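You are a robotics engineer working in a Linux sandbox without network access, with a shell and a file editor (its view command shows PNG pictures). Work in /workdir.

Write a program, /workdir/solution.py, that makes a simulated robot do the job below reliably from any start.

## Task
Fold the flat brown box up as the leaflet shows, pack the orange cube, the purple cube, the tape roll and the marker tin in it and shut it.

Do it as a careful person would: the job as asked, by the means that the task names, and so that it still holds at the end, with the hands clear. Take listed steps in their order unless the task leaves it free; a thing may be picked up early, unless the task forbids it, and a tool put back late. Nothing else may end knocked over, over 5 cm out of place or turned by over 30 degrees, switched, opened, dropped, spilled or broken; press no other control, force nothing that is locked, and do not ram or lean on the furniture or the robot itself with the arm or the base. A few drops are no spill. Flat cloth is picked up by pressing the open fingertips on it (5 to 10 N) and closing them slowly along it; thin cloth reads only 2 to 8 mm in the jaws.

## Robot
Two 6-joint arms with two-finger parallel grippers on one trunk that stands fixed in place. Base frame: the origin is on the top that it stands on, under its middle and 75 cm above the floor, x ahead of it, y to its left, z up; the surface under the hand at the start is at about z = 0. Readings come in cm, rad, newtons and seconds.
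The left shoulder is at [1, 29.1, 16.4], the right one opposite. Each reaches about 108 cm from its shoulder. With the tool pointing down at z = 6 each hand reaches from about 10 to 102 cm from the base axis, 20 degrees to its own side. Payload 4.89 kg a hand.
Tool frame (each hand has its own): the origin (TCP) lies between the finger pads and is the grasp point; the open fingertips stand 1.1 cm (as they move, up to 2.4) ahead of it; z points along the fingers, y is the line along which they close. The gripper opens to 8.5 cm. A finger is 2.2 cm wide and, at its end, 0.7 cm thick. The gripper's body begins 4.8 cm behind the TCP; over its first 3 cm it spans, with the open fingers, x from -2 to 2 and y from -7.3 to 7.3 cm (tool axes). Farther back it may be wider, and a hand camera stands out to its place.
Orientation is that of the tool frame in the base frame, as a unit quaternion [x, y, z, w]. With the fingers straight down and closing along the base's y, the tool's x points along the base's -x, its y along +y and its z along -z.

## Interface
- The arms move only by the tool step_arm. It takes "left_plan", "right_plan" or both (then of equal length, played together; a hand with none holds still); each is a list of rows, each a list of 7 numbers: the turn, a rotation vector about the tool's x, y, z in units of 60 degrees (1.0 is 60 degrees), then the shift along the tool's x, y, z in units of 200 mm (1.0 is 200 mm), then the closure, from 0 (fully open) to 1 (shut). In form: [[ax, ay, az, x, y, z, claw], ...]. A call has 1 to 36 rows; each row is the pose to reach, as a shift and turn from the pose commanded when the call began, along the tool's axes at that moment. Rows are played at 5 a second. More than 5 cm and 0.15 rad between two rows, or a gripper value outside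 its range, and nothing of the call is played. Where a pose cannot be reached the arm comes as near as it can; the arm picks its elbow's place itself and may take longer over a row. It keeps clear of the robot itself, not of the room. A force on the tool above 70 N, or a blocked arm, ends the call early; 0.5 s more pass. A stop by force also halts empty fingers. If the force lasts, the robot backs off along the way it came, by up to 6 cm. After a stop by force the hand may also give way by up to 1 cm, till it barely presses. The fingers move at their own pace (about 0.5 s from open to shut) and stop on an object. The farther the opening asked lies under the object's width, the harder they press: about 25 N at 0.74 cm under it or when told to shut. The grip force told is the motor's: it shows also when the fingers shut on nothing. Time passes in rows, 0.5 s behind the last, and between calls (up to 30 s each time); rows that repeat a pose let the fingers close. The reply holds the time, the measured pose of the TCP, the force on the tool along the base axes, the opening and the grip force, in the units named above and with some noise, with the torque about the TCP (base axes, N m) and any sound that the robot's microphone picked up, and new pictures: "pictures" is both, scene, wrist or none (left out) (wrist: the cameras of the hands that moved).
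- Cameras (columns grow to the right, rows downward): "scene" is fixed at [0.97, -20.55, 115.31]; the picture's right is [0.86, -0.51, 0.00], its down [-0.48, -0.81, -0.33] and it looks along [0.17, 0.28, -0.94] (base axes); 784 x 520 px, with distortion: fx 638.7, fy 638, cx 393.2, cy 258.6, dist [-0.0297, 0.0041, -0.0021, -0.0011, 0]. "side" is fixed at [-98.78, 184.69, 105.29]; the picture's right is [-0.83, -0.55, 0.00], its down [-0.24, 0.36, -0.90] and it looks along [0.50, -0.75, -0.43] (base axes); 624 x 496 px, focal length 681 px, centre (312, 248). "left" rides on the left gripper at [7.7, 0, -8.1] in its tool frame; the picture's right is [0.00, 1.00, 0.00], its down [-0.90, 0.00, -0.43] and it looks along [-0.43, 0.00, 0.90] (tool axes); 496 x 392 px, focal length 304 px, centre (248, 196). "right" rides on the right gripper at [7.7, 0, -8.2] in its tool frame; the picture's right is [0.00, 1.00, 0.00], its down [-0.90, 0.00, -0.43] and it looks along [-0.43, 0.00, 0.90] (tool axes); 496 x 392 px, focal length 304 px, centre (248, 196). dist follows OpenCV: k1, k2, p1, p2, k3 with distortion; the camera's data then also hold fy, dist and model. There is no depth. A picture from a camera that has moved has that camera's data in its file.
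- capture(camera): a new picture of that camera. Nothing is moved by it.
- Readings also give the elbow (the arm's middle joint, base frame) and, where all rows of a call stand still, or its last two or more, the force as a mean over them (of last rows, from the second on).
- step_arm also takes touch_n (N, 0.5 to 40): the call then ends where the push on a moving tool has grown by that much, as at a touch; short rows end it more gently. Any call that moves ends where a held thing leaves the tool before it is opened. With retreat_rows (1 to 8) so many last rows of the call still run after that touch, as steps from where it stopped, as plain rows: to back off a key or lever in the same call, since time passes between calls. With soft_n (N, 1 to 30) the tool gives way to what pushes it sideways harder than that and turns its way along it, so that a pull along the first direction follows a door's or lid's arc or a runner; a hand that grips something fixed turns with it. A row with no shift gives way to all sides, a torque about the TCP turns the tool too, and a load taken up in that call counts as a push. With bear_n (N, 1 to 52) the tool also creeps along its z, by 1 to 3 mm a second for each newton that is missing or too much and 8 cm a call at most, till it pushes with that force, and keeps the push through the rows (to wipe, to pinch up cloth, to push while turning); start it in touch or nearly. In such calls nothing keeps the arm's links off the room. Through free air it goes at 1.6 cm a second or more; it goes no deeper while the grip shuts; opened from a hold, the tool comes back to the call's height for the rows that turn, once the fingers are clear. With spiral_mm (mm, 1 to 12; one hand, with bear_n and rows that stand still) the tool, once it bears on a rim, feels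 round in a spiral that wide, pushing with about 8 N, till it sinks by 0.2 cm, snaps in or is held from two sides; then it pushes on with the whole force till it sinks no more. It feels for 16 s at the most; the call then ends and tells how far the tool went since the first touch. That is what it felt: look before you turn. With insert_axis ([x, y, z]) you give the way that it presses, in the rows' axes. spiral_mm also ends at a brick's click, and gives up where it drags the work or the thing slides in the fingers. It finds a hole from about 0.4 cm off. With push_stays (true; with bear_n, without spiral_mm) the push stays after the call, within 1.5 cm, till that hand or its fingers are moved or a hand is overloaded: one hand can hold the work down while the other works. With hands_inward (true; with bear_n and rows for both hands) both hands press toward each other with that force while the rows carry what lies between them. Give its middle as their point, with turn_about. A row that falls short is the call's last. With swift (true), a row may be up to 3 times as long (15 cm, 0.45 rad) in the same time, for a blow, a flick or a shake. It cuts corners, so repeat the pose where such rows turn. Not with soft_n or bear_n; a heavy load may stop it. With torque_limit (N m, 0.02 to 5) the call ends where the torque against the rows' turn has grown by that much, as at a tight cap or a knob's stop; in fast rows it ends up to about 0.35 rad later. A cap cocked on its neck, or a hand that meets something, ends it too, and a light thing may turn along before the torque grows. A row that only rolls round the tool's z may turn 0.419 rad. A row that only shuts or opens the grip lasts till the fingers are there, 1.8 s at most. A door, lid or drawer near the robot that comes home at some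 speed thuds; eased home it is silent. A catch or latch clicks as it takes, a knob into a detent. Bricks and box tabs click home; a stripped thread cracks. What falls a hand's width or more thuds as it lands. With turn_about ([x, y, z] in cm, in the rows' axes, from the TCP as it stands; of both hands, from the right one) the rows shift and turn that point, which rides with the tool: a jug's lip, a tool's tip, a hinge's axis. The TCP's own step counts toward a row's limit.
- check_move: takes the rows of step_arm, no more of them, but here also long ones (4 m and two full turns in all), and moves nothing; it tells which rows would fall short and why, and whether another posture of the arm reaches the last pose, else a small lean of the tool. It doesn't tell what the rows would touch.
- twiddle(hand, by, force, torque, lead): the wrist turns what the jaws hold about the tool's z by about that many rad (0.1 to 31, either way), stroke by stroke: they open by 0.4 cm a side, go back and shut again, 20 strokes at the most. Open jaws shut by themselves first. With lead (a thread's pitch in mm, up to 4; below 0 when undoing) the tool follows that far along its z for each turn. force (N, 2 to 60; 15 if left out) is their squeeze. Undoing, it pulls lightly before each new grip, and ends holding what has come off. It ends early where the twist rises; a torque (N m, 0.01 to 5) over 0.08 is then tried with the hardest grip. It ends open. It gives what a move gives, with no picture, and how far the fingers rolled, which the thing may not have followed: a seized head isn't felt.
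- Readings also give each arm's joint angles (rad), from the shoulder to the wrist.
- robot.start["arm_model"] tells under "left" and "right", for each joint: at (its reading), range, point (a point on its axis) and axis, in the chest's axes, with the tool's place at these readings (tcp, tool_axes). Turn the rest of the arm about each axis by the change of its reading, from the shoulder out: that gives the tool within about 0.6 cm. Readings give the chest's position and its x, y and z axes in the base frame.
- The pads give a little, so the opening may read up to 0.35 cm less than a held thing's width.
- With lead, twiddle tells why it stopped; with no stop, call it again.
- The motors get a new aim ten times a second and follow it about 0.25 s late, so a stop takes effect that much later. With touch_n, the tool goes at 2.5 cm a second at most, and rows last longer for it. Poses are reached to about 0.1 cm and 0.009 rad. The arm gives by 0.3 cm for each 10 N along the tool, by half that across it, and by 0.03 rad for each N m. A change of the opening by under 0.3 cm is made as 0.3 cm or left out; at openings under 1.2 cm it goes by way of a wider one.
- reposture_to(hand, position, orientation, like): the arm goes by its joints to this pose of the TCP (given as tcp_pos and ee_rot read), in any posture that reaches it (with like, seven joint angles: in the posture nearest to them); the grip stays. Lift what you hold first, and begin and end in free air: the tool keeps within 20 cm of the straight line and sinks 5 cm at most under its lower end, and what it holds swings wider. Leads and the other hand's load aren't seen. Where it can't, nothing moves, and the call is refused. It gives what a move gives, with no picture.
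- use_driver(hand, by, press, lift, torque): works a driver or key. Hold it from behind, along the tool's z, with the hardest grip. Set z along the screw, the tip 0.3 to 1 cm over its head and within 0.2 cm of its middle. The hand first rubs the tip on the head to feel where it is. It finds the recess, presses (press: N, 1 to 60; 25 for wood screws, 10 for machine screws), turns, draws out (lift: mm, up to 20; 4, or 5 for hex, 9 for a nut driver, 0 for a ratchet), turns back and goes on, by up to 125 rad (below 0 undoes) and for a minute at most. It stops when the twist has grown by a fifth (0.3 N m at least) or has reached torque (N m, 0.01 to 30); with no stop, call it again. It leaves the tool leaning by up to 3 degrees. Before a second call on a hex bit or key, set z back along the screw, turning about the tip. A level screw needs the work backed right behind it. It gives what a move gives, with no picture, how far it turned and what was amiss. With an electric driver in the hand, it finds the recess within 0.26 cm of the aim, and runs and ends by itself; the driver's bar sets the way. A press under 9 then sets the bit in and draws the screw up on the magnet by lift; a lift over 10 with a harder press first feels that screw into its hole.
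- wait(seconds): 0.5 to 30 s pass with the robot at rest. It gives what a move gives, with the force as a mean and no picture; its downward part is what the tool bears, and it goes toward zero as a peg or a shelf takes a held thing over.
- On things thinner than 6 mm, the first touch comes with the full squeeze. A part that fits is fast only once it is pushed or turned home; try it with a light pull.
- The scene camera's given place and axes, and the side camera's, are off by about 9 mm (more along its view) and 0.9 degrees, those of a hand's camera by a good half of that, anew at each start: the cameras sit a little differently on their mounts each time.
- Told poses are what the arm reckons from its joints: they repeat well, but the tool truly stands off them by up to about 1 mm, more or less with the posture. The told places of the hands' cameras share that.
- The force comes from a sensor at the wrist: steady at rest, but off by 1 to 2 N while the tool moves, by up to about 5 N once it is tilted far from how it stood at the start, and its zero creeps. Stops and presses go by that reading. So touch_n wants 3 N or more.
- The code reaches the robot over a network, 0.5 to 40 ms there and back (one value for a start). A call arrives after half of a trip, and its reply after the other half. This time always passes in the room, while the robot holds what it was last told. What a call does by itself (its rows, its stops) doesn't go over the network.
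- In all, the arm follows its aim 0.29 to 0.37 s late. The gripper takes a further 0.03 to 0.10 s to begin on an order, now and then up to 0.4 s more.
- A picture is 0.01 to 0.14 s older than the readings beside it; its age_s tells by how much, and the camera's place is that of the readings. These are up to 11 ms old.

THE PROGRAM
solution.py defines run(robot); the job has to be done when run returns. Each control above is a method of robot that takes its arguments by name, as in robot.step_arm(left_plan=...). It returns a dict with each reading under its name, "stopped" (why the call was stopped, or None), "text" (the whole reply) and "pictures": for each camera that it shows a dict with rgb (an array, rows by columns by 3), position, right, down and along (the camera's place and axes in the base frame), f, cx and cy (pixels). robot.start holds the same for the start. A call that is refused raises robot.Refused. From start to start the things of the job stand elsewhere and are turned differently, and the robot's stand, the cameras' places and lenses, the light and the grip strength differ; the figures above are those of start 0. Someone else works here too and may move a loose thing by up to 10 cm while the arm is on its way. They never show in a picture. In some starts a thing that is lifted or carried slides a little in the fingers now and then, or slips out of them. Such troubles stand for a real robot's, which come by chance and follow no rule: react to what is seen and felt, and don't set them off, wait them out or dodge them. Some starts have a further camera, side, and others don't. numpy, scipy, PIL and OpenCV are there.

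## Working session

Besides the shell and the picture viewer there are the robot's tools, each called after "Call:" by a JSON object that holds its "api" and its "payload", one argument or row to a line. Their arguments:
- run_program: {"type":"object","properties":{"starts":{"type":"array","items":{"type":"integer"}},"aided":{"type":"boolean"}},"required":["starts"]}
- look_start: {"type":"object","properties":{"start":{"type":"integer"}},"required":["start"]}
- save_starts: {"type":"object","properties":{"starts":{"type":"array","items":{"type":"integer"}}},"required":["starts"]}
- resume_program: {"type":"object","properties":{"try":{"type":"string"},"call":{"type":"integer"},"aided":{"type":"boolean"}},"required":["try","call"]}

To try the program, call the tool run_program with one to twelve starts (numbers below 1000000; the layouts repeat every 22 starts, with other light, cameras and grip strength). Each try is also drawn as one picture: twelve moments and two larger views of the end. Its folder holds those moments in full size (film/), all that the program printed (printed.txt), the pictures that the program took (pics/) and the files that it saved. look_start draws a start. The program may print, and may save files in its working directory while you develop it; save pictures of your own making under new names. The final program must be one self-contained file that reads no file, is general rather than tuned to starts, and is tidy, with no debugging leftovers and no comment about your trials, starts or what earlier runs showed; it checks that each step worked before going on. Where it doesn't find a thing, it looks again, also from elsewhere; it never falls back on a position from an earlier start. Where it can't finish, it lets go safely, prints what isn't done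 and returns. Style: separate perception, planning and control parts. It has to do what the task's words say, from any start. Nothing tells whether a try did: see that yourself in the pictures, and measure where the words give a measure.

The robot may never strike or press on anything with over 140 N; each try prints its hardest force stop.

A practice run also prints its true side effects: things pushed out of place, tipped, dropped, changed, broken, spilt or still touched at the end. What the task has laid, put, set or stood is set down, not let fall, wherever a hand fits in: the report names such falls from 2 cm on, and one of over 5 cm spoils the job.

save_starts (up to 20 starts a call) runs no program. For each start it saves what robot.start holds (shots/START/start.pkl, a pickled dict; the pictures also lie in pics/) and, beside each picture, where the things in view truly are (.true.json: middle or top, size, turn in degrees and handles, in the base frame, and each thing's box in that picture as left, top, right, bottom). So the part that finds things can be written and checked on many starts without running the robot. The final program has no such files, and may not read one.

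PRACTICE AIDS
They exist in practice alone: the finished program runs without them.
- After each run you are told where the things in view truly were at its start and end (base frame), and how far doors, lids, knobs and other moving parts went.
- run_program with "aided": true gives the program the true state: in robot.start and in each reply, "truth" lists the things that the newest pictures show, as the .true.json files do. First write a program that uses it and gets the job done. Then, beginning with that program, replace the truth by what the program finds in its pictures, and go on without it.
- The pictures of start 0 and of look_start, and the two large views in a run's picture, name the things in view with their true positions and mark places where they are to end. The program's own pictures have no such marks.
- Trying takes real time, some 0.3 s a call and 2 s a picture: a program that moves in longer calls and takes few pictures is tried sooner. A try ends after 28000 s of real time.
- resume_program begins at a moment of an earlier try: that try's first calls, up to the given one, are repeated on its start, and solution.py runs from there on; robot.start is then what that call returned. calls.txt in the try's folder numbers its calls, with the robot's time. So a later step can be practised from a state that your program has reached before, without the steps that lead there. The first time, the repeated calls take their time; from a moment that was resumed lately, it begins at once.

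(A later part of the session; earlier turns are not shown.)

Call:
{"api": "run_program", "payload": {
  "starts": [0,11,13,6,9,3],
  "aided": true
}}

```text
start 0: the program ran to its end; ended at 1161 s after 480 calls; force stops 0; side effects: none; picture: runs/081_start0/film.png
truly, at the start (base frame, cm): flat brown box middle [12.2, 22.0, 0.2], turned 17.0 degrees; orange cube middle [32.2, -18.1, 2.1], turned -85.0 degrees; flat brown box inside top [12.2, 22.1, 0.3], turned 17.0 degrees; purple cube middle [32.0, -27.5, 2.1], turned -97.0 degrees; tape roll middle [21.8, -17.8, 1.4], turned -92.0 degrees; marker tin middle [21.5, -27.2, 1.9], turned -92.0 degrees; test lamp switch middle [46.7, -41.1, 3.0], turned to 7.0 degrees (shut -7.0, open 7.0); violet test lamp middle [48.6, -38.6, 4.2], turned 142.0 degrees; tracker power switch middle [49.5, -55.0, 5.1], turned to -7.0 degrees (shut -7.0, open 7.0); flat box leaflet middle [50.2, 22.2, 13.3], turned -89.0 degrees; log key middle [49.5, -60.0, 4.8], slid to -0.0 (shut 0.0, open 0.5); calibration key middle [49.5, -65.0, 4.8], slid to -0.0 (shut 0.0, open 0.5); mailer box lid middle [79.0, 5.3, 7.5], turned to -0.0 degrees (shut 0.0, open 125.0); blue marker box middle [71.5, -47.0, 3.4], turned -102.0 degrees; goods tray middle [26.6, -22.6, 0.7], turned -92.0 degrees; large mailer box middle [82.2, 5.2, 4.1], turned -91.0 degrees
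truly, at the end (base frame, cm): flat brown box middle [22.4, 7.8, 0.2], turned 65.0 degrees; flat brown box inside top [22.3, 7.9, 0.3], turned 65.0 degrees; purple cube middle [27.3, 9.9, 2.0], turned -69.0 degrees; tape roll middle [20.6, 12.8, 1.3], turned -101.0 degrees; marker tin middle [17.1, 5.9, 1.8], turned -129.0 degrees; flat brown box wall top middle [31.2, 3.8, 5.2], turned to 80.6 degrees (shut 90.0, open 0.0); flat brown box front wall middle [31.5, 3.6, 2.7], turned to 89.5 degrees (shut 90.0, open 0.0); flat brown box inner wall middle [30.8, 3.9, 2.8], turned to 98.5 degrees (shut 90.0, open 0.0); flat brown box lid flap middle [30.1, 4.3, 2.8], turned to 103.3 degrees (shut 90.0, open 0.0); flat brown box left front ear middle [28.4, -2.1, 2.7], turned to 89.6 degrees (shut 90.0, open 0.0); flat brown box lid middle [22.0, 8.0, 5.0], turned to 90.8 degrees (shut 90.0, open 0.0); flat brown box left lid wing middle [18.5, -0.3, 3.0], turned to 87.9 degrees (shut 90.0, open 0.0); flat brown box left side middle [18.5, -0.8, 2.7], turned to 89.3 degrees (shut 90.0, open 0.0); flat brown box right lid wing middle [26.1, 16.1, 3.0], turned to 87.9 degrees (shut 90.0, open 0.0); flat brown box right side middle [26.4, 16.4, 2.7], turned to 89.3 degrees (shut 90.0, open 0.0); flat brown box back wall middle [13.5, 11.9, 2.7], turned to 90.5 degrees (shut 90.0, open 0.0)
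truly, parts that move: test lamp switch turns from -7 (shut) to 7 (open) degrees: 7 at the start, 7 to 7 on the way, 7 at the end; tracker power switch turns from -7 (shut) to 7 (open) degrees: -7 at the start, -7 to -7 on the way, -7 at the end; log key slides from 0 (shut) to 5 (open) mm: -0 at the start, -0 to -0 on the way, -0 at the end; calibration key slides from 0 (shut) to 5 (open) mm: -0 at the start, -0 to -0 on the way, -0 at the end; mailer box lid turns from 0 (shut) to 125 (open) degrees: -0 at the start, -0 to -0 on the way, -0 at the end; flat brown box right side turns from 90 (shut) to 0 (open) degrees: 0 at the start, 0 to 143.1 on the way, 89.3 at the end; flat brown box right front ear turns from 90 (shut) to 0 (open) degrees: -0 at the start, -19.3 to 144.9 on the way, 89.6 at the end; flat brown box right back ear turns from 90 (shut) to 0 (open) degrees: 0 at the start, -19.2 to 147.1 on the way, 88.7 at the end
press [ 0.4  0.1 23.9] [ 0.2  0.2 23.8] [0. 0. 0.]
   KEY 386 the left upper arm leant on something, up to 5 N 
   grip 0.0 20.1
RETRY the lid is not between the fingers
   view left 0.76 0
   fit 1.0 0.98 120.5 {'back': 44, 'lid': 3, 'flap': 110, 'right wing': 86, 'left wing': 82}
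     = find_box True call 397 log 72 ([13.3, 14.4], 78)
      T find_box back=31.5 err=(0.1, 0.0, 0, 0)
pack orange cube right 2.4 2.4 t 974
   pattern orange cube 1.0
   took orange cube 3.4 25.0 [-0.1 -0.2 -0.1]
   confirm 1.0 0.99 25.0 0.1 0.1
      T confirm_box err=(0.1, -0.0, 0, 0)
   put orange cube [-3.76 -3.7   0.47] 3.4 [-0.6  0.7  0.3]
   pattern orange cube 1.0
pack purple cube right 2.3 2.3 t 1005
   pattern purple cube 1.0
   took purple cube 3.4 24.7 [-0.6 -0.4  0.3]
   confirm 1.0 0.99 28.0 0.06 0.2
      T confirm_box err=(0.1, -0.1, 0, 0)
   put purple cube [ 3.88 -3.66  0.51] 3.4 [-0.8  0.3  1.2]
   pattern purple cube 1.0
pack tape roll right 2.4 2.4 t 1030
   pattern tape roll 0.88
   took tape roll 5.05 24.4 [-0.2  0.5  0.1]
   confirm 1.0 0.99 31.0 0.05 0.1
      T confirm_box err=(0.1, -0.1, 0, 0) lid=17.9
   put tape roll [3.76 3.77 0.2 ] 5.05 [-0.1  0.5  0.5]
   pattern tape roll 0.97
pack marker tin right 2.5 1.7 t 1055
   pattern marker tin 0.72
   took marker tin 4.83 25.2 [-0.2  0.4  0.6]
   confirm 1.0 0.9 9.5 0.05 0.1
      T confirm_box err=(0.1, -0.1, 0, 0)
   put marker tin [-4.05  4.02  0.5 ] 4.83 [0.2 0.9 0.9]
   pattern marker tin 1.0
   view right 0.85 0
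   pattern orange cube 1.0
   pattern purple cube 1.0
   pattern tape roll 0.91
   pattern marker tin 1.0
  move to [22.  8.] 65.0 for shut 1.7
   confirm 1.0 0.76 30.0 0.1 0.1
      T confirm_box err=(0.0, -0.1, 0, 0)
   view right 0.79 0
   fit 0.98 0.92 122.0 {}
     = find_box True call 464 log 87 ([21.9, 7.9], 65)
      T find_box err=(-0.1, -0.0, 0, 0) lid=16.2
plan shut left 1.7 1.5 off -2 z [-0.  -0.2 -1. ] t 1122
   confirm 1.0 0.93 85.0 0.05 0.1
      T confirm_box err=(-0.1, -0.0, 0, 0)
   low [-2.  12.3  8.3] F [ 0.2 -0.1  0.8] w 0.0 call 471
   up [-2.   8.4  7.8] F [1.8 2.  4.5] w 0.0 call 472
   half [-2.   6.   7.3] F [0.  1.6 1.1] w 0.0 call 473
   shut [-2.  -5.   5.2] F [-0.3 -0.1  0.9] w 0.0 call 475
      T shut Lwing=87.9 err=(-0.1, 0.5, 0, 0) lid=90.8
   view left 0.78 0
   fit 0.99 0.97 90.0 {'back': 87, 'lid': 90}
     = find_box True call 480 log 91 ([22.5, 7.8], 66)
      T find_box err=(0.1, -0.0, 1, 0)
The box is folded, packed and shut.
real 1205.1560003757477

start 11: the program ran to its end; ended at 1269 s after 562 calls; force stops 0; side effects: none; picture: runs/081_start11/film.png
truly, at the start (base frame, cm): flat brown box middle [9.6, -22.1, 0.2], turned 10.0 degrees; orange cube middle [13.2, -61.8, 2.1], turned -40.0 degrees; flat brown box inside top [9.6, -22.0, 0.3], turned 10.0 degrees; purple cube middle [19.5, -68.7, 2.1], turned -52.0 degrees; tape roll middle [5.4, -68.9, 1.4], turned -47.0 degrees; marker tin middle [11.8, -75.8, 1.9], turned -47.0 degrees; flat box leaflet middle [49.2, -23.0, 13.3], turned -90.0 degrees; small white box middle [48.1, 10.1, 3.4], turned -90.0 degrees; mailer box lid middle [74.0, -39.7, 7.5], turned to -0.0 degrees (shut 0.0, open 125.0); violet test lamp middle [43.6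, -83.6, 4.2], turned 142.0 degrees; flat brown box right back ear middle [19.1, -7.8, 0.2], turned to 0.0 degrees (shut 90.0, open 0.0); large mailer box middle [77.2, -39.8, 4.1], turned -91.0 degrees; flat brown box right side middle [21.3, -20.0, 0.2], turned to 0.0 degrees (shut 90.0, open 0.0); test lamp switch middle [41.7, -86.1, 3.0], turned to 7.0 degrees (shut -7.0, open 7.0); flat brown box right lid wing middle [15.9, 4.1, 0.2], turned to 0.0 degrees (shut 90.0, open 0.0); flat brown box right front ear middle [23.5, -32.3, 0.2], turned to -0.0 degrees (shut 90.0, open 0.0)
truly, at the end (base frame, cm): flat brown box middle [27.3, -22.0, 0.2], turned 0.0 degrees; orange cube middle [13.2, -61.8, 2.1], turned -40.0 degrees; flat brown box inside top [27.3, -21.8, 0.3], turned 0.0 degrees; purple cube middle [19.5, -68.7, 2.1], turned -52.0 degrees; tape roll middle [5.4, -68.9, 1.4], turned -47.0 degrees; marker tin middle [11.8, -75.8, 1.9], turned -47.0 degrees; flat brown box lid flap middle [27.3, 0.2, 19.6], turned to 104.2 degrees (shut 90.0, open 0.0); flat brown box left lid wing middle [16.4, -3.1, 11.5], turned to 11.2 degrees (shut 90.0, open 0.0); flat brown box right lid wing middle [36.4, -4.4, 12.4], turned to 86.9 degrees (shut 90.0, open 0.0); flat brown box lid middle [27.3, -3.0, 11.0], turned to 20.2 degrees (shut 90.0, open 0.0); flat brown box left back ear middle [20.7, -12.2, 2.7], turned to 84.7 degrees (shut 90.0, open 0.0); flat brown box left side middle [17.9, -22.0, 2.7], turned to 89.1 degrees (shut 90.0, open 0.0); flat brown box right back ear middle [34.0, -12.2, 2.7], turned to 84.7 degrees (shut 90.0, open 0.0); flat brown box back wall middle [27.3, -10.1, 1.7], turned to 36.8 degrees (shut 90.0, open 0.0); flat brown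 box left front ear middle [20.8, -31.6, 2.7], turned to 89.6 degrees (shut 90.0, open 0.0); flat brown box right side middle [36.8, -22.0, 2.7], turned to 89.1 degrees (shut 90.0, open 0.0)
truly, parts that move: mailer box lid turns from 0 (shut) to 125 (open) degrees: -0 at the start, -0 to -0 on the way, -0 at the end; flat brown box right back ear turns from 90 (shut) to 0 (open) degrees: 0 at the start, -19.4 to 148.5 on the way, 84.7 at the end; flat brown box right side turns from 90 (shut) to 0 (open) degrees: 0 at the start, 0 to 143.2 on the way, 89.1 at the end; test lamp switch turns from -7 (shut) to 7 (open) degrees: 7 at the start, 7 to 7 on the way, 7 at the end; flat brown box right lid wing turns from 90 (shut) to 0 (open) degrees: 0 at the start, 0 to 148.2 on the way, 86.9 at the end; flat brown box right front ear turns from 90 (shut) to 0 (open) degrees: -0 at the start, -19.5 to 142.6 on the way, 89.6 at the end; table scale tare button slides from 0 (shut) to 2 (open) mm: -0 at the start, -0 to -0 on the way, -0 at the end; flat brown box back wall turns from 90 (shut) to 0 (open) degrees: -0 at the start, -0.4 to 53.7 on the way, 36.8 at the end
.2
   ridden [ 0.   0.2 21.6] F [-1.2  0.5  1.1] w 6.39 call 466
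      T ridden RBE=87.8 err=(0.0, 0.1, 0, 0) lid=53.8
   press [-0.1  0.3 27.7] [-0.1  0.6 27.5] [0. 0. 0.]
   grip 0.84 3.5
   grip 0.56 7.1
   grip 0.65 27.8
   back up [-0.   9.6 20.1] F [-1.3  3.7  4.8] w 1.4 call 484
      T back up err=(0.0, 0.1, 0, 0) flap=152.9
   held [-0.  15.  19.4] F [-1.  -0.2  1.3] w 0.56 call 488
      T held err=(-0.1, 0.8, 0, 0) flap=172.0 lid=51.4
wing left wing 2.5 1.9 t 1131
       10 1.3 0.56       22 2.9 0.56       33 4.0 0.56       44 4.0 0.56       56 4.0 0.56       72 2.1 0.56       90 0.0 0.56       155 0.0 0.56   wing [-6.4 12.6 19.8] F [-0.5 -0.3 -1.5] w 0.0 call 501
      T wing Lwing=11.4 RBE=84.3 back=33.9 err=(0.0, 1.7, 0, 0) lid=46.5
   wing push 1.8
   view left 0.83 0
   fit 1.0 0.97 141.5 {'back': 39, 'lid': 17, 'flap': 103, 'right wing': 86, 'left wing': 6}
     = find_box True call 508 log 85 ([27.3, -20.5], 0)
      T find_box back=36.9 err=(0.1, -0.1, 0, 0) flap=104.2 lid=20.2
plan lid left 2.5 1.9 off 0 z [ 0.  -0.2 -1. ] t 1166
   confirm 0.96 0.99 145.5 0.13 0.0
      T confirm_box err=(0.1, 0.0, 0, 0)
   press [-5.3  0.8 39.5] [-2.6  1.3 39.2] [-0.01 -0.01  0.  ]
   pin [-0.  -3.   0.6] [-0.3  0.3 -0.9] [-2.6  1.3 39.2]
   bears False [ 0.   -0.6  -0.15]
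   on [ 0.  17.7 19.3] F [-1.2 -0.1  0.8] w 6.45 call 521
      T on err=(-0.0, 0.0, 0, 0) lid=26.7
   ridden [-0.   0.1 21.7] F [-1.9  0.1  0.7] w 6.45 call 523
      T ridden RBE=87.8 err=(-0.0, 0.0, 0, 0) lid=53.9
   press [ 0.6  1.  25. ] [ 0.8  1.  24.9] [0. 0. 0.]
   grip 0.59 27.9
   back up [ 0.   9.6 20.1] F [-1.7  3.1  4.3] w 1.33 call 537
      T back up err=(-0.0, 0.0, 0, 0) flap=152.7 lid=57.2
   held [ 0.  15.  19.5] F [-0.8  0.1  1.3] w 0.56 call 541
      T held err=(-0.1, 0.8, 0, 0) flap=172.0 lid=53.2
wing left wing 2.5 1.9 t 1230
       10 1.3 0.56       22 2.9 0.56       33 4.0 0.56       44 4.0 0.56       56 4.0 0.56       72 2.1 0.56       90 0.0 0.56       155 0.0 0.56   wing [-6.3 12.7 19.8] F [ 0.2  0.3 -1. ] w 0.0 call 554
      T wing RBE=84.0 back=32.8 err=(-0.0, 1.8, 0, 0) lid=47.7
   wing push 1.0
   view left 0.83 0
   fit 1.0 0.97 141.0 {'back': 39, 'lid': 17, 'flap': 103, 'right wing': 86, 'left wing': 5}
     = find_box True call 561 log 93 ([27.4, -22.2], 0)
      T find_box back=36.8 err=(0.1, -0.2, 0, 0) flap=104.2 lid=20.2
Stopped, because lid: it does not stay folded. Not done: fold its lid; pack the goods; shut the box
real 1291.8598520755768

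start 13: the program ran to its end; ended at 1461 s after 626 calls; force stops 0; side effects: none; picture: runs/081_start13/film.png
truly, at the start (base frame, cm): flat brown box middle [11.4, 20.6, 0.2], turned 10.0 degrees; orange cube middle [13.1, -25.5, 2.1], turned 102.0 degrees; flat brown box inside top [11.4, 20.8, 0.3], turned 10.0 degrees; purple cube middle [12.3, -16.1, 2.1], turned 90.0 degrees; tape roll middle [23.6, -24.6, 1.4], turned 95.0 degrees; marker tin middle [22.8, -15.2, 1.9], turned 95.0 degrees; flat box leaflet middle [46.7, 19.4, 13.3], turned -86.0 degrees; violet test lamp middle [43.6, -43.6, 4.2], turned 142.0 degrees; test lamp switch middle [41.7, -46.1, 3.0], turned to 7.0 degrees (shut -7.0, open 7.0); blue marker box middle [66.5, -52.0, 3.4], turned -102.0 degrees; flat brown box right front ear middle [25.3, 10.4, 0.2], turned to -0.0 degrees (shut 90.0, open 0.0); tracker power switch middle [44.5, -60.0, 5.1], turned to -7.0 degrees (shut -7.0, open 7.0); flat brown box right side middle [23.1, 22.7, 0.2], turned to 0.0 degrees (shut 90.0, open 0.0); mailer box lid middle [74.0, 0.3, 7.5], turned to -0.0 degrees (shut 0.0, open 125.0); log key middle [44.5, -65.0, 4.8], slid to -0.0 (shut 0.0, open 0.5); large mailer box middle [77.2, 0.2, 4.1], turned -91.0 degrees
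truly, at the end (base frame, cm): flat brown box middle [22.4, 8.9, 0.2], turned 66.0 degrees; orange cube middle [24.0, 4.5, 2.0], turned 111.0 degrees; flat brown box inside top [22.3, 9.0, 0.3], turned 66.0 degrees; tape roll middle [17.3, 7.0, 1.3], turned 147.0 degrees; marker tin middle [20.3, 14.1, 1.8], turned -99.0 degrees; flat brown box wall top middle [31.2, 4.9, 5.2], turned to 85.8 degrees (shut 90.0, open 0.0); flat brown box front wall middle [31.5, 4.8, 2.7], turned to 89.4 degrees (shut 90.0, open 0.0); flat brown box inner wall middle [30.8, 5.1, 2.7], turned to 93.3 degrees (shut 90.0, open 0.0); flat brown box lid flap middle [30.1, 5.4, 3.1], turned to 103.3 degrees (shut 90.0, open 0.0); flat brown box left front ear middle [28.5, -1.0, 2.7], turned to 89.6 degrees (shut 90.0, open 0.0); flat brown box lid middle [22.0, 9.1, 5.1], turned to 89.8 degrees (shut 90.0, open 0.0); flat brown box left lid wing middle [18.6, 0.7, 3.1], turned to 87.8 degrees (shut 90.0, open 0.0); flat brown box left side middle [18.5, 0.3, 2.7], turned to 89.2 degrees (shut 90.0, open 0.0); flat brown box right lid wing middle [26.0, 17.2, 3.1], turned to 87.8 degrees (shut 90.0, open 0.0); flat brown box right side middle [26.3, 17.5, 2.7], turned to 89.2 degrees (shut 90.0, open 0.0); flat box leaflet middle [47.4, 19.5, 13.3], turned -86.0 degrees
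truly, parts that move: test lamp switch turns from -7 (shut) to 7 (open) degrees: 7 at the start, 7 to 7 on the way, 7 at the end; flat brown box right front ear turns from 90 (shut) to 0 (open) degrees: -0 at the start, -22.4 to 144.5 on the way, 89.6 at the end; tracker power switch turns from -7 (shut) to 7 (open) degrees: -7 at the start, -7 to -7 on the way, -7 at the end; flat brown box right side turns from 90 (shut) to 0 (open) degrees: 0 at the start, 0 to 144.3 on the way, 89.2 at the end; mailer box lid turns from 0 (shut) to 125 (open) degrees: -0 at the start, -0 to -0 on the way, -0 at the end; log key slides from 0 (shut) to 5 (open) mm: -0 at the start, -0 to -0 on the way, -0 at the end; calibration key slides from 0 (shut) to 5 (open) mm: -0 at the start, -0 to -0 on the way, -0 at the end; flat brown box right back ear turns from 90 (shut) to 0 (open) degrees: 0 at the start, -22.4 to 145.7 on the way, 88.8 at the end
': 85}
     = find_box True call 533 log 90 ([14.6, 20.8], 95)
      T find_box Lwing=84.2 back=28.5 err=(0.2, 0.3, 0, 0) flap=104.2 lid=16.3
pack orange cube right 2.7 1.4 t 1255
   pattern orange cube 0.96
   took orange cube 3.4 33.8 [ 0.6 -0.4  1.8]
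   confirm 1.0 0.99 31.0 0.03 0.0
      T confirm_box err=(0.2, 0.3, 0, 0)
   put orange cube [-4.17 -3.9   1.09] 3.4 [0.  0.1 1.3]
   pattern orange cube 1.0
pack purple cube right 2.1 2.1 t 1286
   pattern purple cube 1.0
   took purple cube 3.4 33.5 [ 0.3  0.3 -0.2]
   confirm 1.0 0.97 36.0 0.18 0.3
      T confirm_box err=(0.1, 0.2, 0, 0)
   put purple cube [ 3.82 -3.67  1.33] 3.4 [-0.1  0.3  1.3]
   pattern purple cube 1.0
  move to [12. 19.] 100.0 for tape roll 2.0
   confirm 1.0 0.92 34.0 0.06 0.1
      T confirm_box err=(0.1, 0.2, 0, 0)
   view left 0.77 0
   fit 1.0 0.96 109.0 {}
     = find_box True call 570 log 98 ([11.8, 19.2], 100)
      T find_box err=(0.2, 0.3, 0, 0)
pack tape roll left 1.9 1.9 t 1326
   pattern tape roll 0.84
   took tape roll 5.0 34.1 [0.1 0.8 0.6]
   confirm 1.0 0.95 22.0 0.12 0.2
      T confirm_box err=(0.1, 0.3, 0, 0)
   put tape roll [-3.83  3.78  0.26] 4.93 [0.2 0.6 0.7]
   pattern tape roll 0.91
pack marker tin right 2.4 2.4 t 1366
   pattern marker tin 1.0
   took marker tin 4.83 33.5 [ 0.3 -0.1  1.1]
   confirm 1.0 0.97 42.0 0.12 0.0
      T confirm_box err=(-0.0, 0.2, 0, 0)
   put marker tin [3.8  3.74 0.25] 4.83 [-0.5 -0.7  0.2]
   pattern marker tin 1.0
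   view right 0.84 0
   pattern orange cube 1.0
   pattern purple cube 1.0
   pattern tape roll 0.97
   pattern marker tin 1.0
  move to [22.  9.] 65.0 for shut 1.7
   confirm 1.0 0.73 34.5 0.07 0.3
      T confirm_box err=(0.0, 0.2, 1, 0)
   view right 0.79 0
   fit 1.0 0.91 114.5 {}
     = find_box True call 610 log 107 ([22.1, 9.2], 66)
      T find_box err=(0.1, -0.1, 0, 0) lid=14.5
plan shut left 1.7 1.5 off -2 z [-0.  -0.2 -1. ] t 1424
   confirm 1.0 0.93 112.5 0.12 0.4
      T confirm_box err=(0.0, -0.0, 0, 0)
   low [-2.1 12.1  8.4] F [1.2 0.7 1.4] w 0.0 call 617
   up [-2.1  8.3  7.8] F [0.9 2.1 0.6] w 0.0 call 618
   half [-2.1  5.9  7.5] F [1.1 2.7 1.3] w 0.0 call 619
   shut [-2.1 -5.1  5.4] F [ 1.  -0.1  1.9] w 0.0 call 621
      T shut Lwing=87.8 Rwing=87.8 err=(0.0, 0.4, 0, 0) lid=89.8
   view left 0.78 0
   fit 1.0 0.97 83.0 {'back': 89, 'lid': 90}
     = find_box True call 626 log 111 ([22.3, 9.1], 66)
      T find_box err=(0.1, 0.2, 0, 0)
The box is folded, packed and shut.
real 1409.4609811306

start 6: the program ran to its end; ended at 875 s after 365 calls; force stops 0; side effects: none; picture: runs/081_start6/film.png
truly, at the start (base frame, cm): flat brown box middle [15.5, 23.1, 0.2], turned 14.0 degrees; orange cube middle [20.5, -7.6, 2.1], turned -13.0 degrees; flat brown box inside top [15.4, 23.2, 0.3], turned 14.0 degrees; purple cube middle [29.3, -10.9, 2.1], turned -25.0 degrees; tape roll middle [16.9, -17.5, 1.4], turned -20.0 degrees; marker tin middle [25.7, -20.7, 1.9], turned -20.0 degrees; flat box leaflet middle [56.1, 19.0, 13.3], turned -90.0 degrees; mailer box lid middle [79.0, 5.3, 7.5], turned to -0.0 degrees (shut 0.0, open 125.0); violet test lamp middle [48.6, -38.6, 4.2], turned 142.0 degrees; test lamp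 switch middle [46.7, -41.1, 3.0], turned to 7.0 degrees (shut -7.0, open 7.0); blue marker box middle [71.5, -47.0, 3.4], turned -102.0 degrees; tracker power switch middle [49.5, -55.0, 5.1], turned to -7.0 degrees (shut -7.0, open 7.0); large mailer box middle [82.2, 5.2, 4.1], turned -91.0 degrees; log key middle [49.5, -60.0, 4.8], slid to -0.0 (shut 0.0, open 0.5); small white box middle [53.1, 55.1, 3.4], turned -90.0 degrees; calibration key middle [49.5, -65.0, 4.8], slid to -0.0 (shut 0.0, open 0.5)
truly, at the end (base frame, cm): flat brown box middle [26.8, 12.6, 0.2], turned -130.0 degrees; orange cube middle [20.5, -7.6, 2.1], turned -13.0 degrees; flat brown box inside top [26.9, 12.5, 0.3], turned -130.0 degrees; purple cube middle [29.3, -10.9, 2.1], turned -25.0 degrees; tape roll middle [16.9, -17.5, 1.4], turned -20.0 degrees; marker tin middle [25.7, -20.7, 1.9], turned -20.0 degrees; flat brown box wall top middle [19.5, 18.9, 5.2], turned to 90.0 degrees (shut 90.0, open 0.0); flat brown box left front ear middle [23.7, 23.8, 2.7], turned to 89.6 degrees (shut 90.0, open 0.0); flat brown box front wall middle [19.2, 19.1, 2.7], turned to 89.4 degrees (shut 90.0, open 0.0); flat brown box inner wall middle [19.8, 18.6, 2.7], turned to 89.2 degrees (shut 90.0, open 0.0); flat brown box left side middle [32.9, 19.8, 2.7], turned to 89.2 degrees (shut 90.0, open 0.0); flat brown box right front ear middle [15.3, 13.9, 2.7], turned to 89.6 degrees (shut 90.0, open 0.0); flat brown box right side middle [20.7, 5.4, 2.7], turned to 89.2 degrees (shut 90.0, open 0.0); flat brown box left back ear middle [38.6, 11.3, 2.7], turned to 83.6 degrees (shut 90.0, open 0.0); flat brown box back wall middle [36.0, 4.8, 1.4], turned to 30.1 degrees (shut 90.0, open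 0.0); flat brown box right back ear middle [30.0, 1.2, 2.7], turned to 83.6 degrees (shut 90.0, open 0.0)
truly, parts that move: mailer box lid turns from 0 (shut) to 125 (open) degrees: -0 at the start, -0 to -0 on the way, -0 at the end; test lamp switch turns from -7 (shut) to 7 (open) degrees: 7 at the start, 7 to 7 on the way, 7 at the end; tracker power switch turns from -7 (shut) to 7 (open) degrees: -7 at the start, -7 to -7 on the way, -7 at the end; log key slides from 0 (shut) to 5 (open) mm: -0 at the start, -0 to -0 on the way, -0 at the end; calibration key slides from 0 (shut) to 5 (open) mm: -0 at the start, -0 to -0 on the way, -0 at the end; record key slides from 0 (shut) to 5 (open) mm: -0 at the start, -0 to -0 on the way, -0 at the end; flat brown box right side turns from 90 (shut) to 0 (open) degrees: 0 at the start, 0 to 142.1 on the way, 89.2 at the end; flat brown box right front ear turns from 90 (shut) to 0 (open) degrees: -0 at the start, -16.4 to 149.6 on the way, 89.6 at the end
, up to 10 N 
STOP stopped in row 5 (left hand): the held thing left the tool; the commanded pose is now the measured one [ 1.62 -0.65  2.42  1.77  1.57  0.04] [ 1.14  0.55  1.74  2.12  1.19 -2.04]
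   grip 0.84 29.9
   back up [-0.   9.8 20.1] F [2.4 7.9 2.4] w 1.28 call 316
      T back up err=(0.0, 0.1, 0, 0) flap=166.1 lid=-2.6
   held [ 0.  15.  19.5] F [-0.4  0.6 -1.3] w 0.84 call 320
      T held err=(-0.1, 0.0, 0, 1) flap=172.0 lid=26.3
  move to [27. 18.] 95.0 for left wing 2.5
wing left wing 2.5 1.9 t 768
       10 1.3 0.88       22 4.5 1.04       33 10.3 1.16       44 13.4 1.24       56 15.5 1.24       72 8.2 0.92       90 0.0 0.84       155 0.0 0.84   wing [-6.4 12.5 19.8] F [-5.  -3.   0.6] w 0.0 call 335
      T wing LBE=86.1 Lwing=146.7 RBE=86.1 back=47.0 err=(-2.3, 0.5, -1, 5) lid=33.0
   wing push 4.4
  move to [28. 12.] 75.0 for right wing 2.0
wing right wing 2.0 1.1 t 805
       10 1.3 0.88       22 3.7 1.0       33 8.2 1.12       44 11.3 1.12       56 11.3 1.12       72 6.0 0.92       90 0.0 0.8       155 0.0 0.8   wing [ 6.9 13.1 19.7] F [ 4.8 -2.3  1.3] w 0.0 call 351
      T wing Lwing=86.2 Rwing=144.0 back=50.5 err=(-0.2, 1.0, 0, 2) lid=24.7
   wing push 4.6
   view left 0.79 0
   fit 0.48 0.68 108.5 {'back': 70, 'lid': 27, 'flap': 104, 'right wing': -3, 'left wing': 85}
     = find_box False call 358 log 63 ([28.0, 12.0], 75)
      T find_box LBE=84.4 RBE=84.4 Rwing=84.5 back=34.1 err=(-4.3, -1.2, -15, 55) flap=136.9 lid=1.4
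   view left 0.69 0
   fit 0.15 0.63 228.5 {'back': -6, 'lid': -25, 'flap': 55, 'right wing': -22, 'left wing': -18}
     = find_box False call 360 log 64 ([28.0, 12.0], 75)
      T find_box back=30.1 err=(-0.3, 1.3, -155, 0)
   view left 0.69 0
   fit 0.34 0.87 195.0 {'back': -6, 'lid': 23, 'flap': 103, 'right wing': 97, 'left wing': 61}
     = find_box False call 362 log 65 ([28.0, 12.0], 75)
      T find_box err=(-0.3, 1.3, -155, 0)
   view left 0.69 0
   fit 0.33 0.86 194.5 {'back': -4, 'lid': 21, 'flap': 103, 'right wing': 97, 'left wing': 61}
     = find_box False call 364 log 66 ([28.0, 12.0], 75)
      T find_box err=(-0.3, 1.3, -155, 0)
   KEY 365 right hand out of reach, approached as far as the arm can row 1 (row 1: joint 3 at its end (1 is at the shoulder); short by 0.8 cm and 0.0 rad)
STOP out of reach [ 0.74 -0.36  1.64  1.27  1.57  1.79] [1.02 1.17 0.02 0.49 1.17 2.71]
Stopped, because the box is not seen as it should be. Not done: fold its lid; pack the goods; shut the box
real 915.2073202133179

start 9: the program ran to its end; ended at 918 s after 363 calls; force stops 1, the hardest at 70 N; side effects: none; picture: runs/081_start9/film.png
truly, at the start (base frame, cm): flat brown box middle [10.7, 21.8, 0.2], turned -11.0 degrees; orange cube middle [-0.6, -24.9, 2.1], turned 85.0 degrees; flat brown box inside top [10.7, 22.0, 0.3], turned -11.0 degrees; purple cube middle [1.3, -15.7, 2.1], turned 73.0 degrees; tape roll middle [9.7, -27.0, 1.4], turned 78.0 degrees; marker tin middle [11.6, -17.8, 1.9], turned 78.0 degrees; mailer box lid middle [74.0, 0.3, 7.5], turned to -0.0 degrees (shut 0.0, open 125.0); tracker power switch middle [44.5, -60.0, 5.1], turned to -7.0 degrees (shut -7.0, open 7.0); large mailer box middle [77.2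, 0.2, 4.1], turned -91.0 degrees; log key middle [44.5, -65.0, 4.8], slid to -0.0 (shut 0.0, open 0.5); flat box leaflet middle [40.9, 11.4, 13.3], turned -97.0 degrees; calibration key middle [44.5, -70.0, 4.8], slid to -0.0 (shut 0.0, open 0.5); blue marker box middle [66.5, -52.0, 3.4], turned -102.0 degrees; record key middle [44.5, -75.0, 4.8], slid to -0.0 (shut 0.0, open 0.5); test lamp switch middle [41.7, -46.1, 3.0], turned to 7.0 degrees (shut -7.0, open 7.0); violet test lamp middle [43.6, -43.6, 4.2], turned 142.0 degrees
truly, at the end (base frame, cm): flat brown box middle [9.8, 20.0, 0.2], turned 90.0 degrees; orange cube middle [-0.6, -24.9, 2.1], turned 85.0 degrees; flat brown box inside top [9.6, 20.0, 0.3], turned 90.0 degrees; purple cube middle [1.3, -15.7, 2.1], turned 73.0 degrees; tape roll middle [9.7, -27.0, 1.4], turned 78.0 degrees; marker tin middle [11.6, -17.8, 1.9], turned 78.0 degrees; flat brown box lid flap middle [-16.6, 19.9, 16.3], turned to 103.5 degrees (shut 90.0, open 0.0); flat brown box lid middle [-11.5, 19.9, 8.8], turned to 15.5 degrees (shut 90.0, open 0.0); flat brown box right lid wing middle [-11.7, 30.8, 9.1], turned to 0.8 degrees (shut 90.0, open 0.0); flat box leaflet middle [40.9, 11.4, 13.3], turned -97.0 degrees; flat brown box left lid wing middle [-11.7, 9.0, 9.1], turned to 0.5 degrees (shut 90.0, open 0.0); flat brown box right back ear middle [0.0, 26.6, 2.7], turned to 85.5 degrees (shut 90.0, open 0.0); flat brown box back wall middle [-2.3, 19.9, 1.3], turned to 27.1 degrees (shut 90.0, open 0.0); flat brown box left back ear middle [-0.1, 13.3, 2.7], turned to 83.4 degrees (shut 90.0, open 0.0); flat brown box wall top middle [19.4, 20.0, 5.2], turned to 90.1 degrees (shut 90.0, open 0.0); flat brown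 box left front ear middle [19.4, 13.5, 2.7], turned to 89.6 degrees (shut 90.0, open 0.0)
truly, parts that move: mailer box lid turns from 0 (shut) to 125 (open) degrees: -0 at the start, -0 to -0 on the way, -0 at the end; tracker power switch turns from -7 (shut) to 7 (open) degrees: -7 at the start, -7 to -7 on the way, -7 at the end; log key slides from 0 (shut) to 5 (open) mm: -0 at the start, -0 to -0 on the way, -0 at the end; calibration key slides from 0 (shut) to 5 (open) mm: -0 at the start, -0 to -0 on the way, -0 at the end; record key slides from 0 (shut) to 5 (open) mm: -0 at the start, -0 to -0 on the way, -0 at the end; test lamp switch turns from -7 (shut) to 7 (open) degrees: 7 at the start, 7 to 7 on the way, 7 at the end; flat brown box right back ear turns from 90 (shut) to 0 (open) degrees: 0 at the start, -18.4 to 151.5 on the way, 85.5 at the end; flat brown box right side turns from 90 (shut) to 0 (open) degrees: 0 at the start, 0 to 142.8 on the way, 89.2 at the end
rm_box err=(-0.2, 0.1, 0, 0)
   press [-4.2 -9.5 39.9] [-3.1 -4.6 40.7] [ 0.   -0.01  0.  ]
   pin [ 0.  -3.   0.7] [ 0.   0.4 -0.9] [-3.1 -4.6 40.7]
   bears True [-0.   -0.29 -1.15]
   on [-0.  30.5 -0.5] F [0.5 2.3 0.5] w 6.44 call 333
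      T on err=(-0.2, 0.2, 0, 0) flap=83.2 lid=-4.8
   ridden [ 0.   3.4 17.1] F [-0.6  0.6 -0.2] w 6.39 call 335
      T ridden err=(-0.2, 0.2, 0, 0) flap=59.5 lid=110.0
   press [ 2.4  1.5 23.8] [-0.5  1.9 26.5] [0.01 0.   0.  ]
   KEY 341 the left upper arm leant on something, up to 10 N 
   KEY 342 the left upper arm leant on something, up to 10 N 
STOP stopped in row 4 (left hand): the held thing left the tool; the commanded pose is now the measured one [ 1.64 -0.64  2.41  1.77  1.58  0.07] [ 1.14  0.56  1.73  2.1   1.19 -2.04]
   grip 0.85 39.7
STOP stopped in row 14 (right hand): the force on the tool passed its limit at 70 N (the readings are from after the stop); the commanded pose is now the measured one [ 1.75 -0.59  2.3   1.66  1.83  0.2 ] [ 1.14  0.56  1.73  2.09  1.19 -2.04]
RETRY the left hand's move ended early (stopped in row 14 (right hand): the force on the tool passed its limit at 70 N (the readings are from after the stop); the commanded pose is now the measured one)
   view left 0.78 0
   fit 0.98 0.98 156.5 {'back': 31, 'lid': 12, 'flap': 107, 'right wing': -3, 'left wing': 6}
     = find_box True call 355 log 67 ([9.5, 19.9], 90)
      T find_box back=27.1 err=(-0.1, 0.3, 0, 0)
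  move to [ 6. 20.] 95.0 for lid 2.5
RETRY the left hand has no free way to its work
   view left 0.83 0
   fit 0.99 0.98 178.0 {'back': 31, 'lid': 13, 'flap': 110, 'right wing': -3, 'left wing': 4}
     = find_box True call 359 log 68 ([9.6, 19.9], 90)
      T find_box err=(-0.1, 0.2, 0, 0) flap=103.5 lid=15.5
  move to [ 6. 20.] 95.0 for lid 2.5
RETRY the left hand has no free way to its work
   view left 0.83 0
   fit 0.99 0.98 177.5 {'back': 31, 'lid': 12, 'flap': 110, 'right wing': -4, 'left wing': 6}
     = find_box True call 361 log 69 ([9.6, 19.9], 90)
      T find_box err=(-0.1, 0.2, 0, 0)
  move to [ 6. 20.] 95.0 for lid 2.5
RETRY the left hand has no free way to its work
   view left 0.83 0
   fit 0.99 0.98 176.5 {'back': 31, 'lid': 12, 'flap': 110, 'right wing': -3, 'left wing': 6}
     = find_box True call 363 log 70 ([9.6, 19.9], 90)
      T find_box err=(-0.1, 0.2, 0, 0)
Stopped, because lid: the left hand has no free way to its work. Not done: fold its lid; pack the goods; shut the box
real 982.7761297225952

start 3: the program ran to its end; ended at 1004 s after 420 calls; force stops 0; side effects: none; picture: runs/081_start3/film.png
truly, at the start (base frame, cm): flat brown box middle [7.5, -21.3, 0.2], turned 28.0 degrees; orange cube middle [9.4, -75.4, 2.1], turned -179.0 degrees; flat brown box inside top [7.4, -21.1, 0.3], turned 28.0 degrees; purple cube middle [0.1, -74.4, 2.1], turned 169.0 degrees; tape roll middle [10.6, -65.0, 1.4], turned 174.0 degrees; marker tin middle [1.2, -63.9, 1.9], turned 174.0 degrees; test lamp switch middle [41.7, -86.1, 3.0], turned to 7.0 degrees (shut -7.0, open 7.0); violet test lamp middle [43.6, -83.6, 4.2], turned 142.0 degrees; flat box leaflet middle [40.3, -17.3, 13.3], turned -96.0 degrees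; tracker power switch middle [44.5, -100.0, 5.1], turned to -7.0 degrees (shut -7.0, open 7.0); small white box middle [48.1, 10.1, 3.4], turned -90.0 degrees; goods tray middle [5.4, -69.4, 0.7], turned 174.0 degrees; log key middle [44.5, -105.0, 4.8], slid to -0.0 (shut 0.0, open 0.5); calibration key middle [44.5, -110.0, 4.8], slid to -0.0 (shut 0.0, open 0.5); mailer box lid middle [74.0, -39.7, 7.5], turned to -0.0 degrees (shut 0.0, open 125.0); blue marker box middle [66.5, -92.0, 3.4], turned -102.0 degrees
truly, at the end (base frame, cm): flat brown box middle [17.5, 11.9, 0.2], turned 67.0 degrees; orange cube middle [19.4, 7.2, 2.0], turned -83.0 degrees; flat brown box inside top [17.3, 12.0, 0.3], turned 67.0 degrees; purple cube middle [60.9, -44.3, 1.7], turned 152.0 degrees; tape roll middle [10.6, -65.0, 1.4], turned 174.0 degrees; marker tin middle [1.2, -63.9, 1.9], turned 174.0 degrees; mailer box lid middle [74.0, -39.7, 7.5], turned to -0.0 degrees (shut 0.0, open 125.0); large mailer box middle [77.2, -39.8, 4.1], turned -91.0 degrees; flat brown box lid flap middle [-1.0, 19.6, 20.8], turned to 104.2 degrees (shut 90.0, open 0.0); flat brown box left lid wing middle [-1.0, 9.7, 13.1], turned to 84.3 degrees (shut 90.0, open 0.0); flat box leaflet middle [40.3, -17.3, 13.3], turned -96.0 degrees; flat brown box lid middle [1.0, 18.8, 11.9], turned to 21.5 degrees (shut 90.0, open 0.0); flat brown box right lid wing middle [6.0, 26.6, 13.1], turned to 85.3 degrees (shut 90.0, open 0.0)
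truly, parts that move: test lamp switch turns from -7 (shut) to 7 (open) degrees: 7 at the start, 7 to 7 on the way, 7 at the end; tracker power switch turns from -7 (shut) to 7 (open) degrees: -7 at the start, -7 to -7 on the way, -7 at the end; log key slides from 0 (shut) to 5 (open) mm: -0 at the start, -0 to -0 on the way, -0 at the end; calibration key slides from 0 (shut) to 5 (open) mm: -0 at the start, -0 to -0 on the way, -0 at the end; mailer box lid turns from 0 (shut) to 125 (open) degrees: -0 at the start, -0 to -0 on the way, -0 at the end; record key slides from 0 (shut) to 5 (open) mm: -0 at the start, -0 to -0 on the way, -0 at the end; table scale tare button slides from 0 (shut) to 2 (open) mm: -0 at the start, -0 to -0 on the way, -0 at the end; flat brown box right front ear turns from 90 (shut) to 0 (open) degrees: -0 at the start, -23.5 to 144.6 on the way, 89.6 at the end
2 0.79 0.78 0.94 1.07 2.85]
   view left 0.71 0
   fit 0.24 0.48 141.5 {'back': 54, 'lid': 24, 'flap': 101, 'right wing': 88, 'left wing': 0}
     = find_box False call 368 log 66 ([21.0, 9.0], 65)
      T find_box back=42.1 err=(-1.3, -4.4, -2, 0) flap=104.2 lid=21.5
   view left 0.73 0
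   fit 1.0 0.98 248.0 {'back': 41, 'lid': 23, 'flap': 106, 'right wing': 83, 'left wing': 83}
     = find_box True call 370 log 67 ([17.5, 11.9], 67)
      T find_box err=(-0.0, -0.0, 0, 0)
pack orange cube right 2.1 2.1 t 910
   pattern orange cube 1.0
RETRY the fingers do not pass the orange cube
   view right 0.82 0
   pattern orange cube 1.0
pack orange cube right 1.6 1.6 t 930
   pattern orange cube 1.0
   took orange cube 3.38 23.9 [0.6 1.1 3. ]
   confirm 1.0 1.0 17.0 0.07 0.0
      T confirm_box err=(0.0, -0.0, 0, 0)
   put orange cube [-3.72 -3.6   0.49] 3.38 [0.1 0.2 0.6]
   pattern orange cube 1.0
pack purple cube right 2.1 2.1 t 960
   pattern purple cube 1.0
   took purple cube 3.38 24.0 [0.9 1.  3.2]
   KEY 400 heard thud
   SOUND 400 heard: thud
STOP stopped in row 27 (right hand): the held thing left the tool; the commanded pose is now the measured one [ 1.2  -0.08  1.21  0.93  1.81 -0.86] [-0.22 -0.24  1.98  2.11  1.4   2.39]
RETRY the right hand's move ended early (stopped in row 27 (right hand): the held thing left the tool; the commanded pose is now the measured one)
   view right 0.83 0
   pattern purple cube 1.0
RETRY there is no place with room for the purple cube
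   view right 0.84 0
   pattern purple cube 0.62
RETRY there is no place with room for the purple cube
   view right 0.86 0
   pattern purple cube 0.62
RETRY there is no place with room for the purple cube
   view right 0.86 0
   pattern purple cube 0.62
RETRY there is no place with room for the purple cube
   view right 0.86 0
   pattern purple cube 0.62
RETRY there is no place with room for the purple cube
   view right 0.86 0
   pattern purple cube 0.62
RETRY there is no place with room for the purple cube
   view right 0.86 0
   pattern purple cube 0.62
RETRY there is no place with room for the purple cube
   view right 0.86 0
   pattern purple cube 0.62
RETRY there is no place with room for the purple cube
   view right 0.86 0
   pattern purple cube 0.62
RETRY there is no place with room for the purple cube
   view right 0.86 0
   pattern purple cube 0.62
Stopped, because not in the box: purple cube, tape roll, marker tin. Not done: pack the goods; shut the box
real 1065.3410918712616
```

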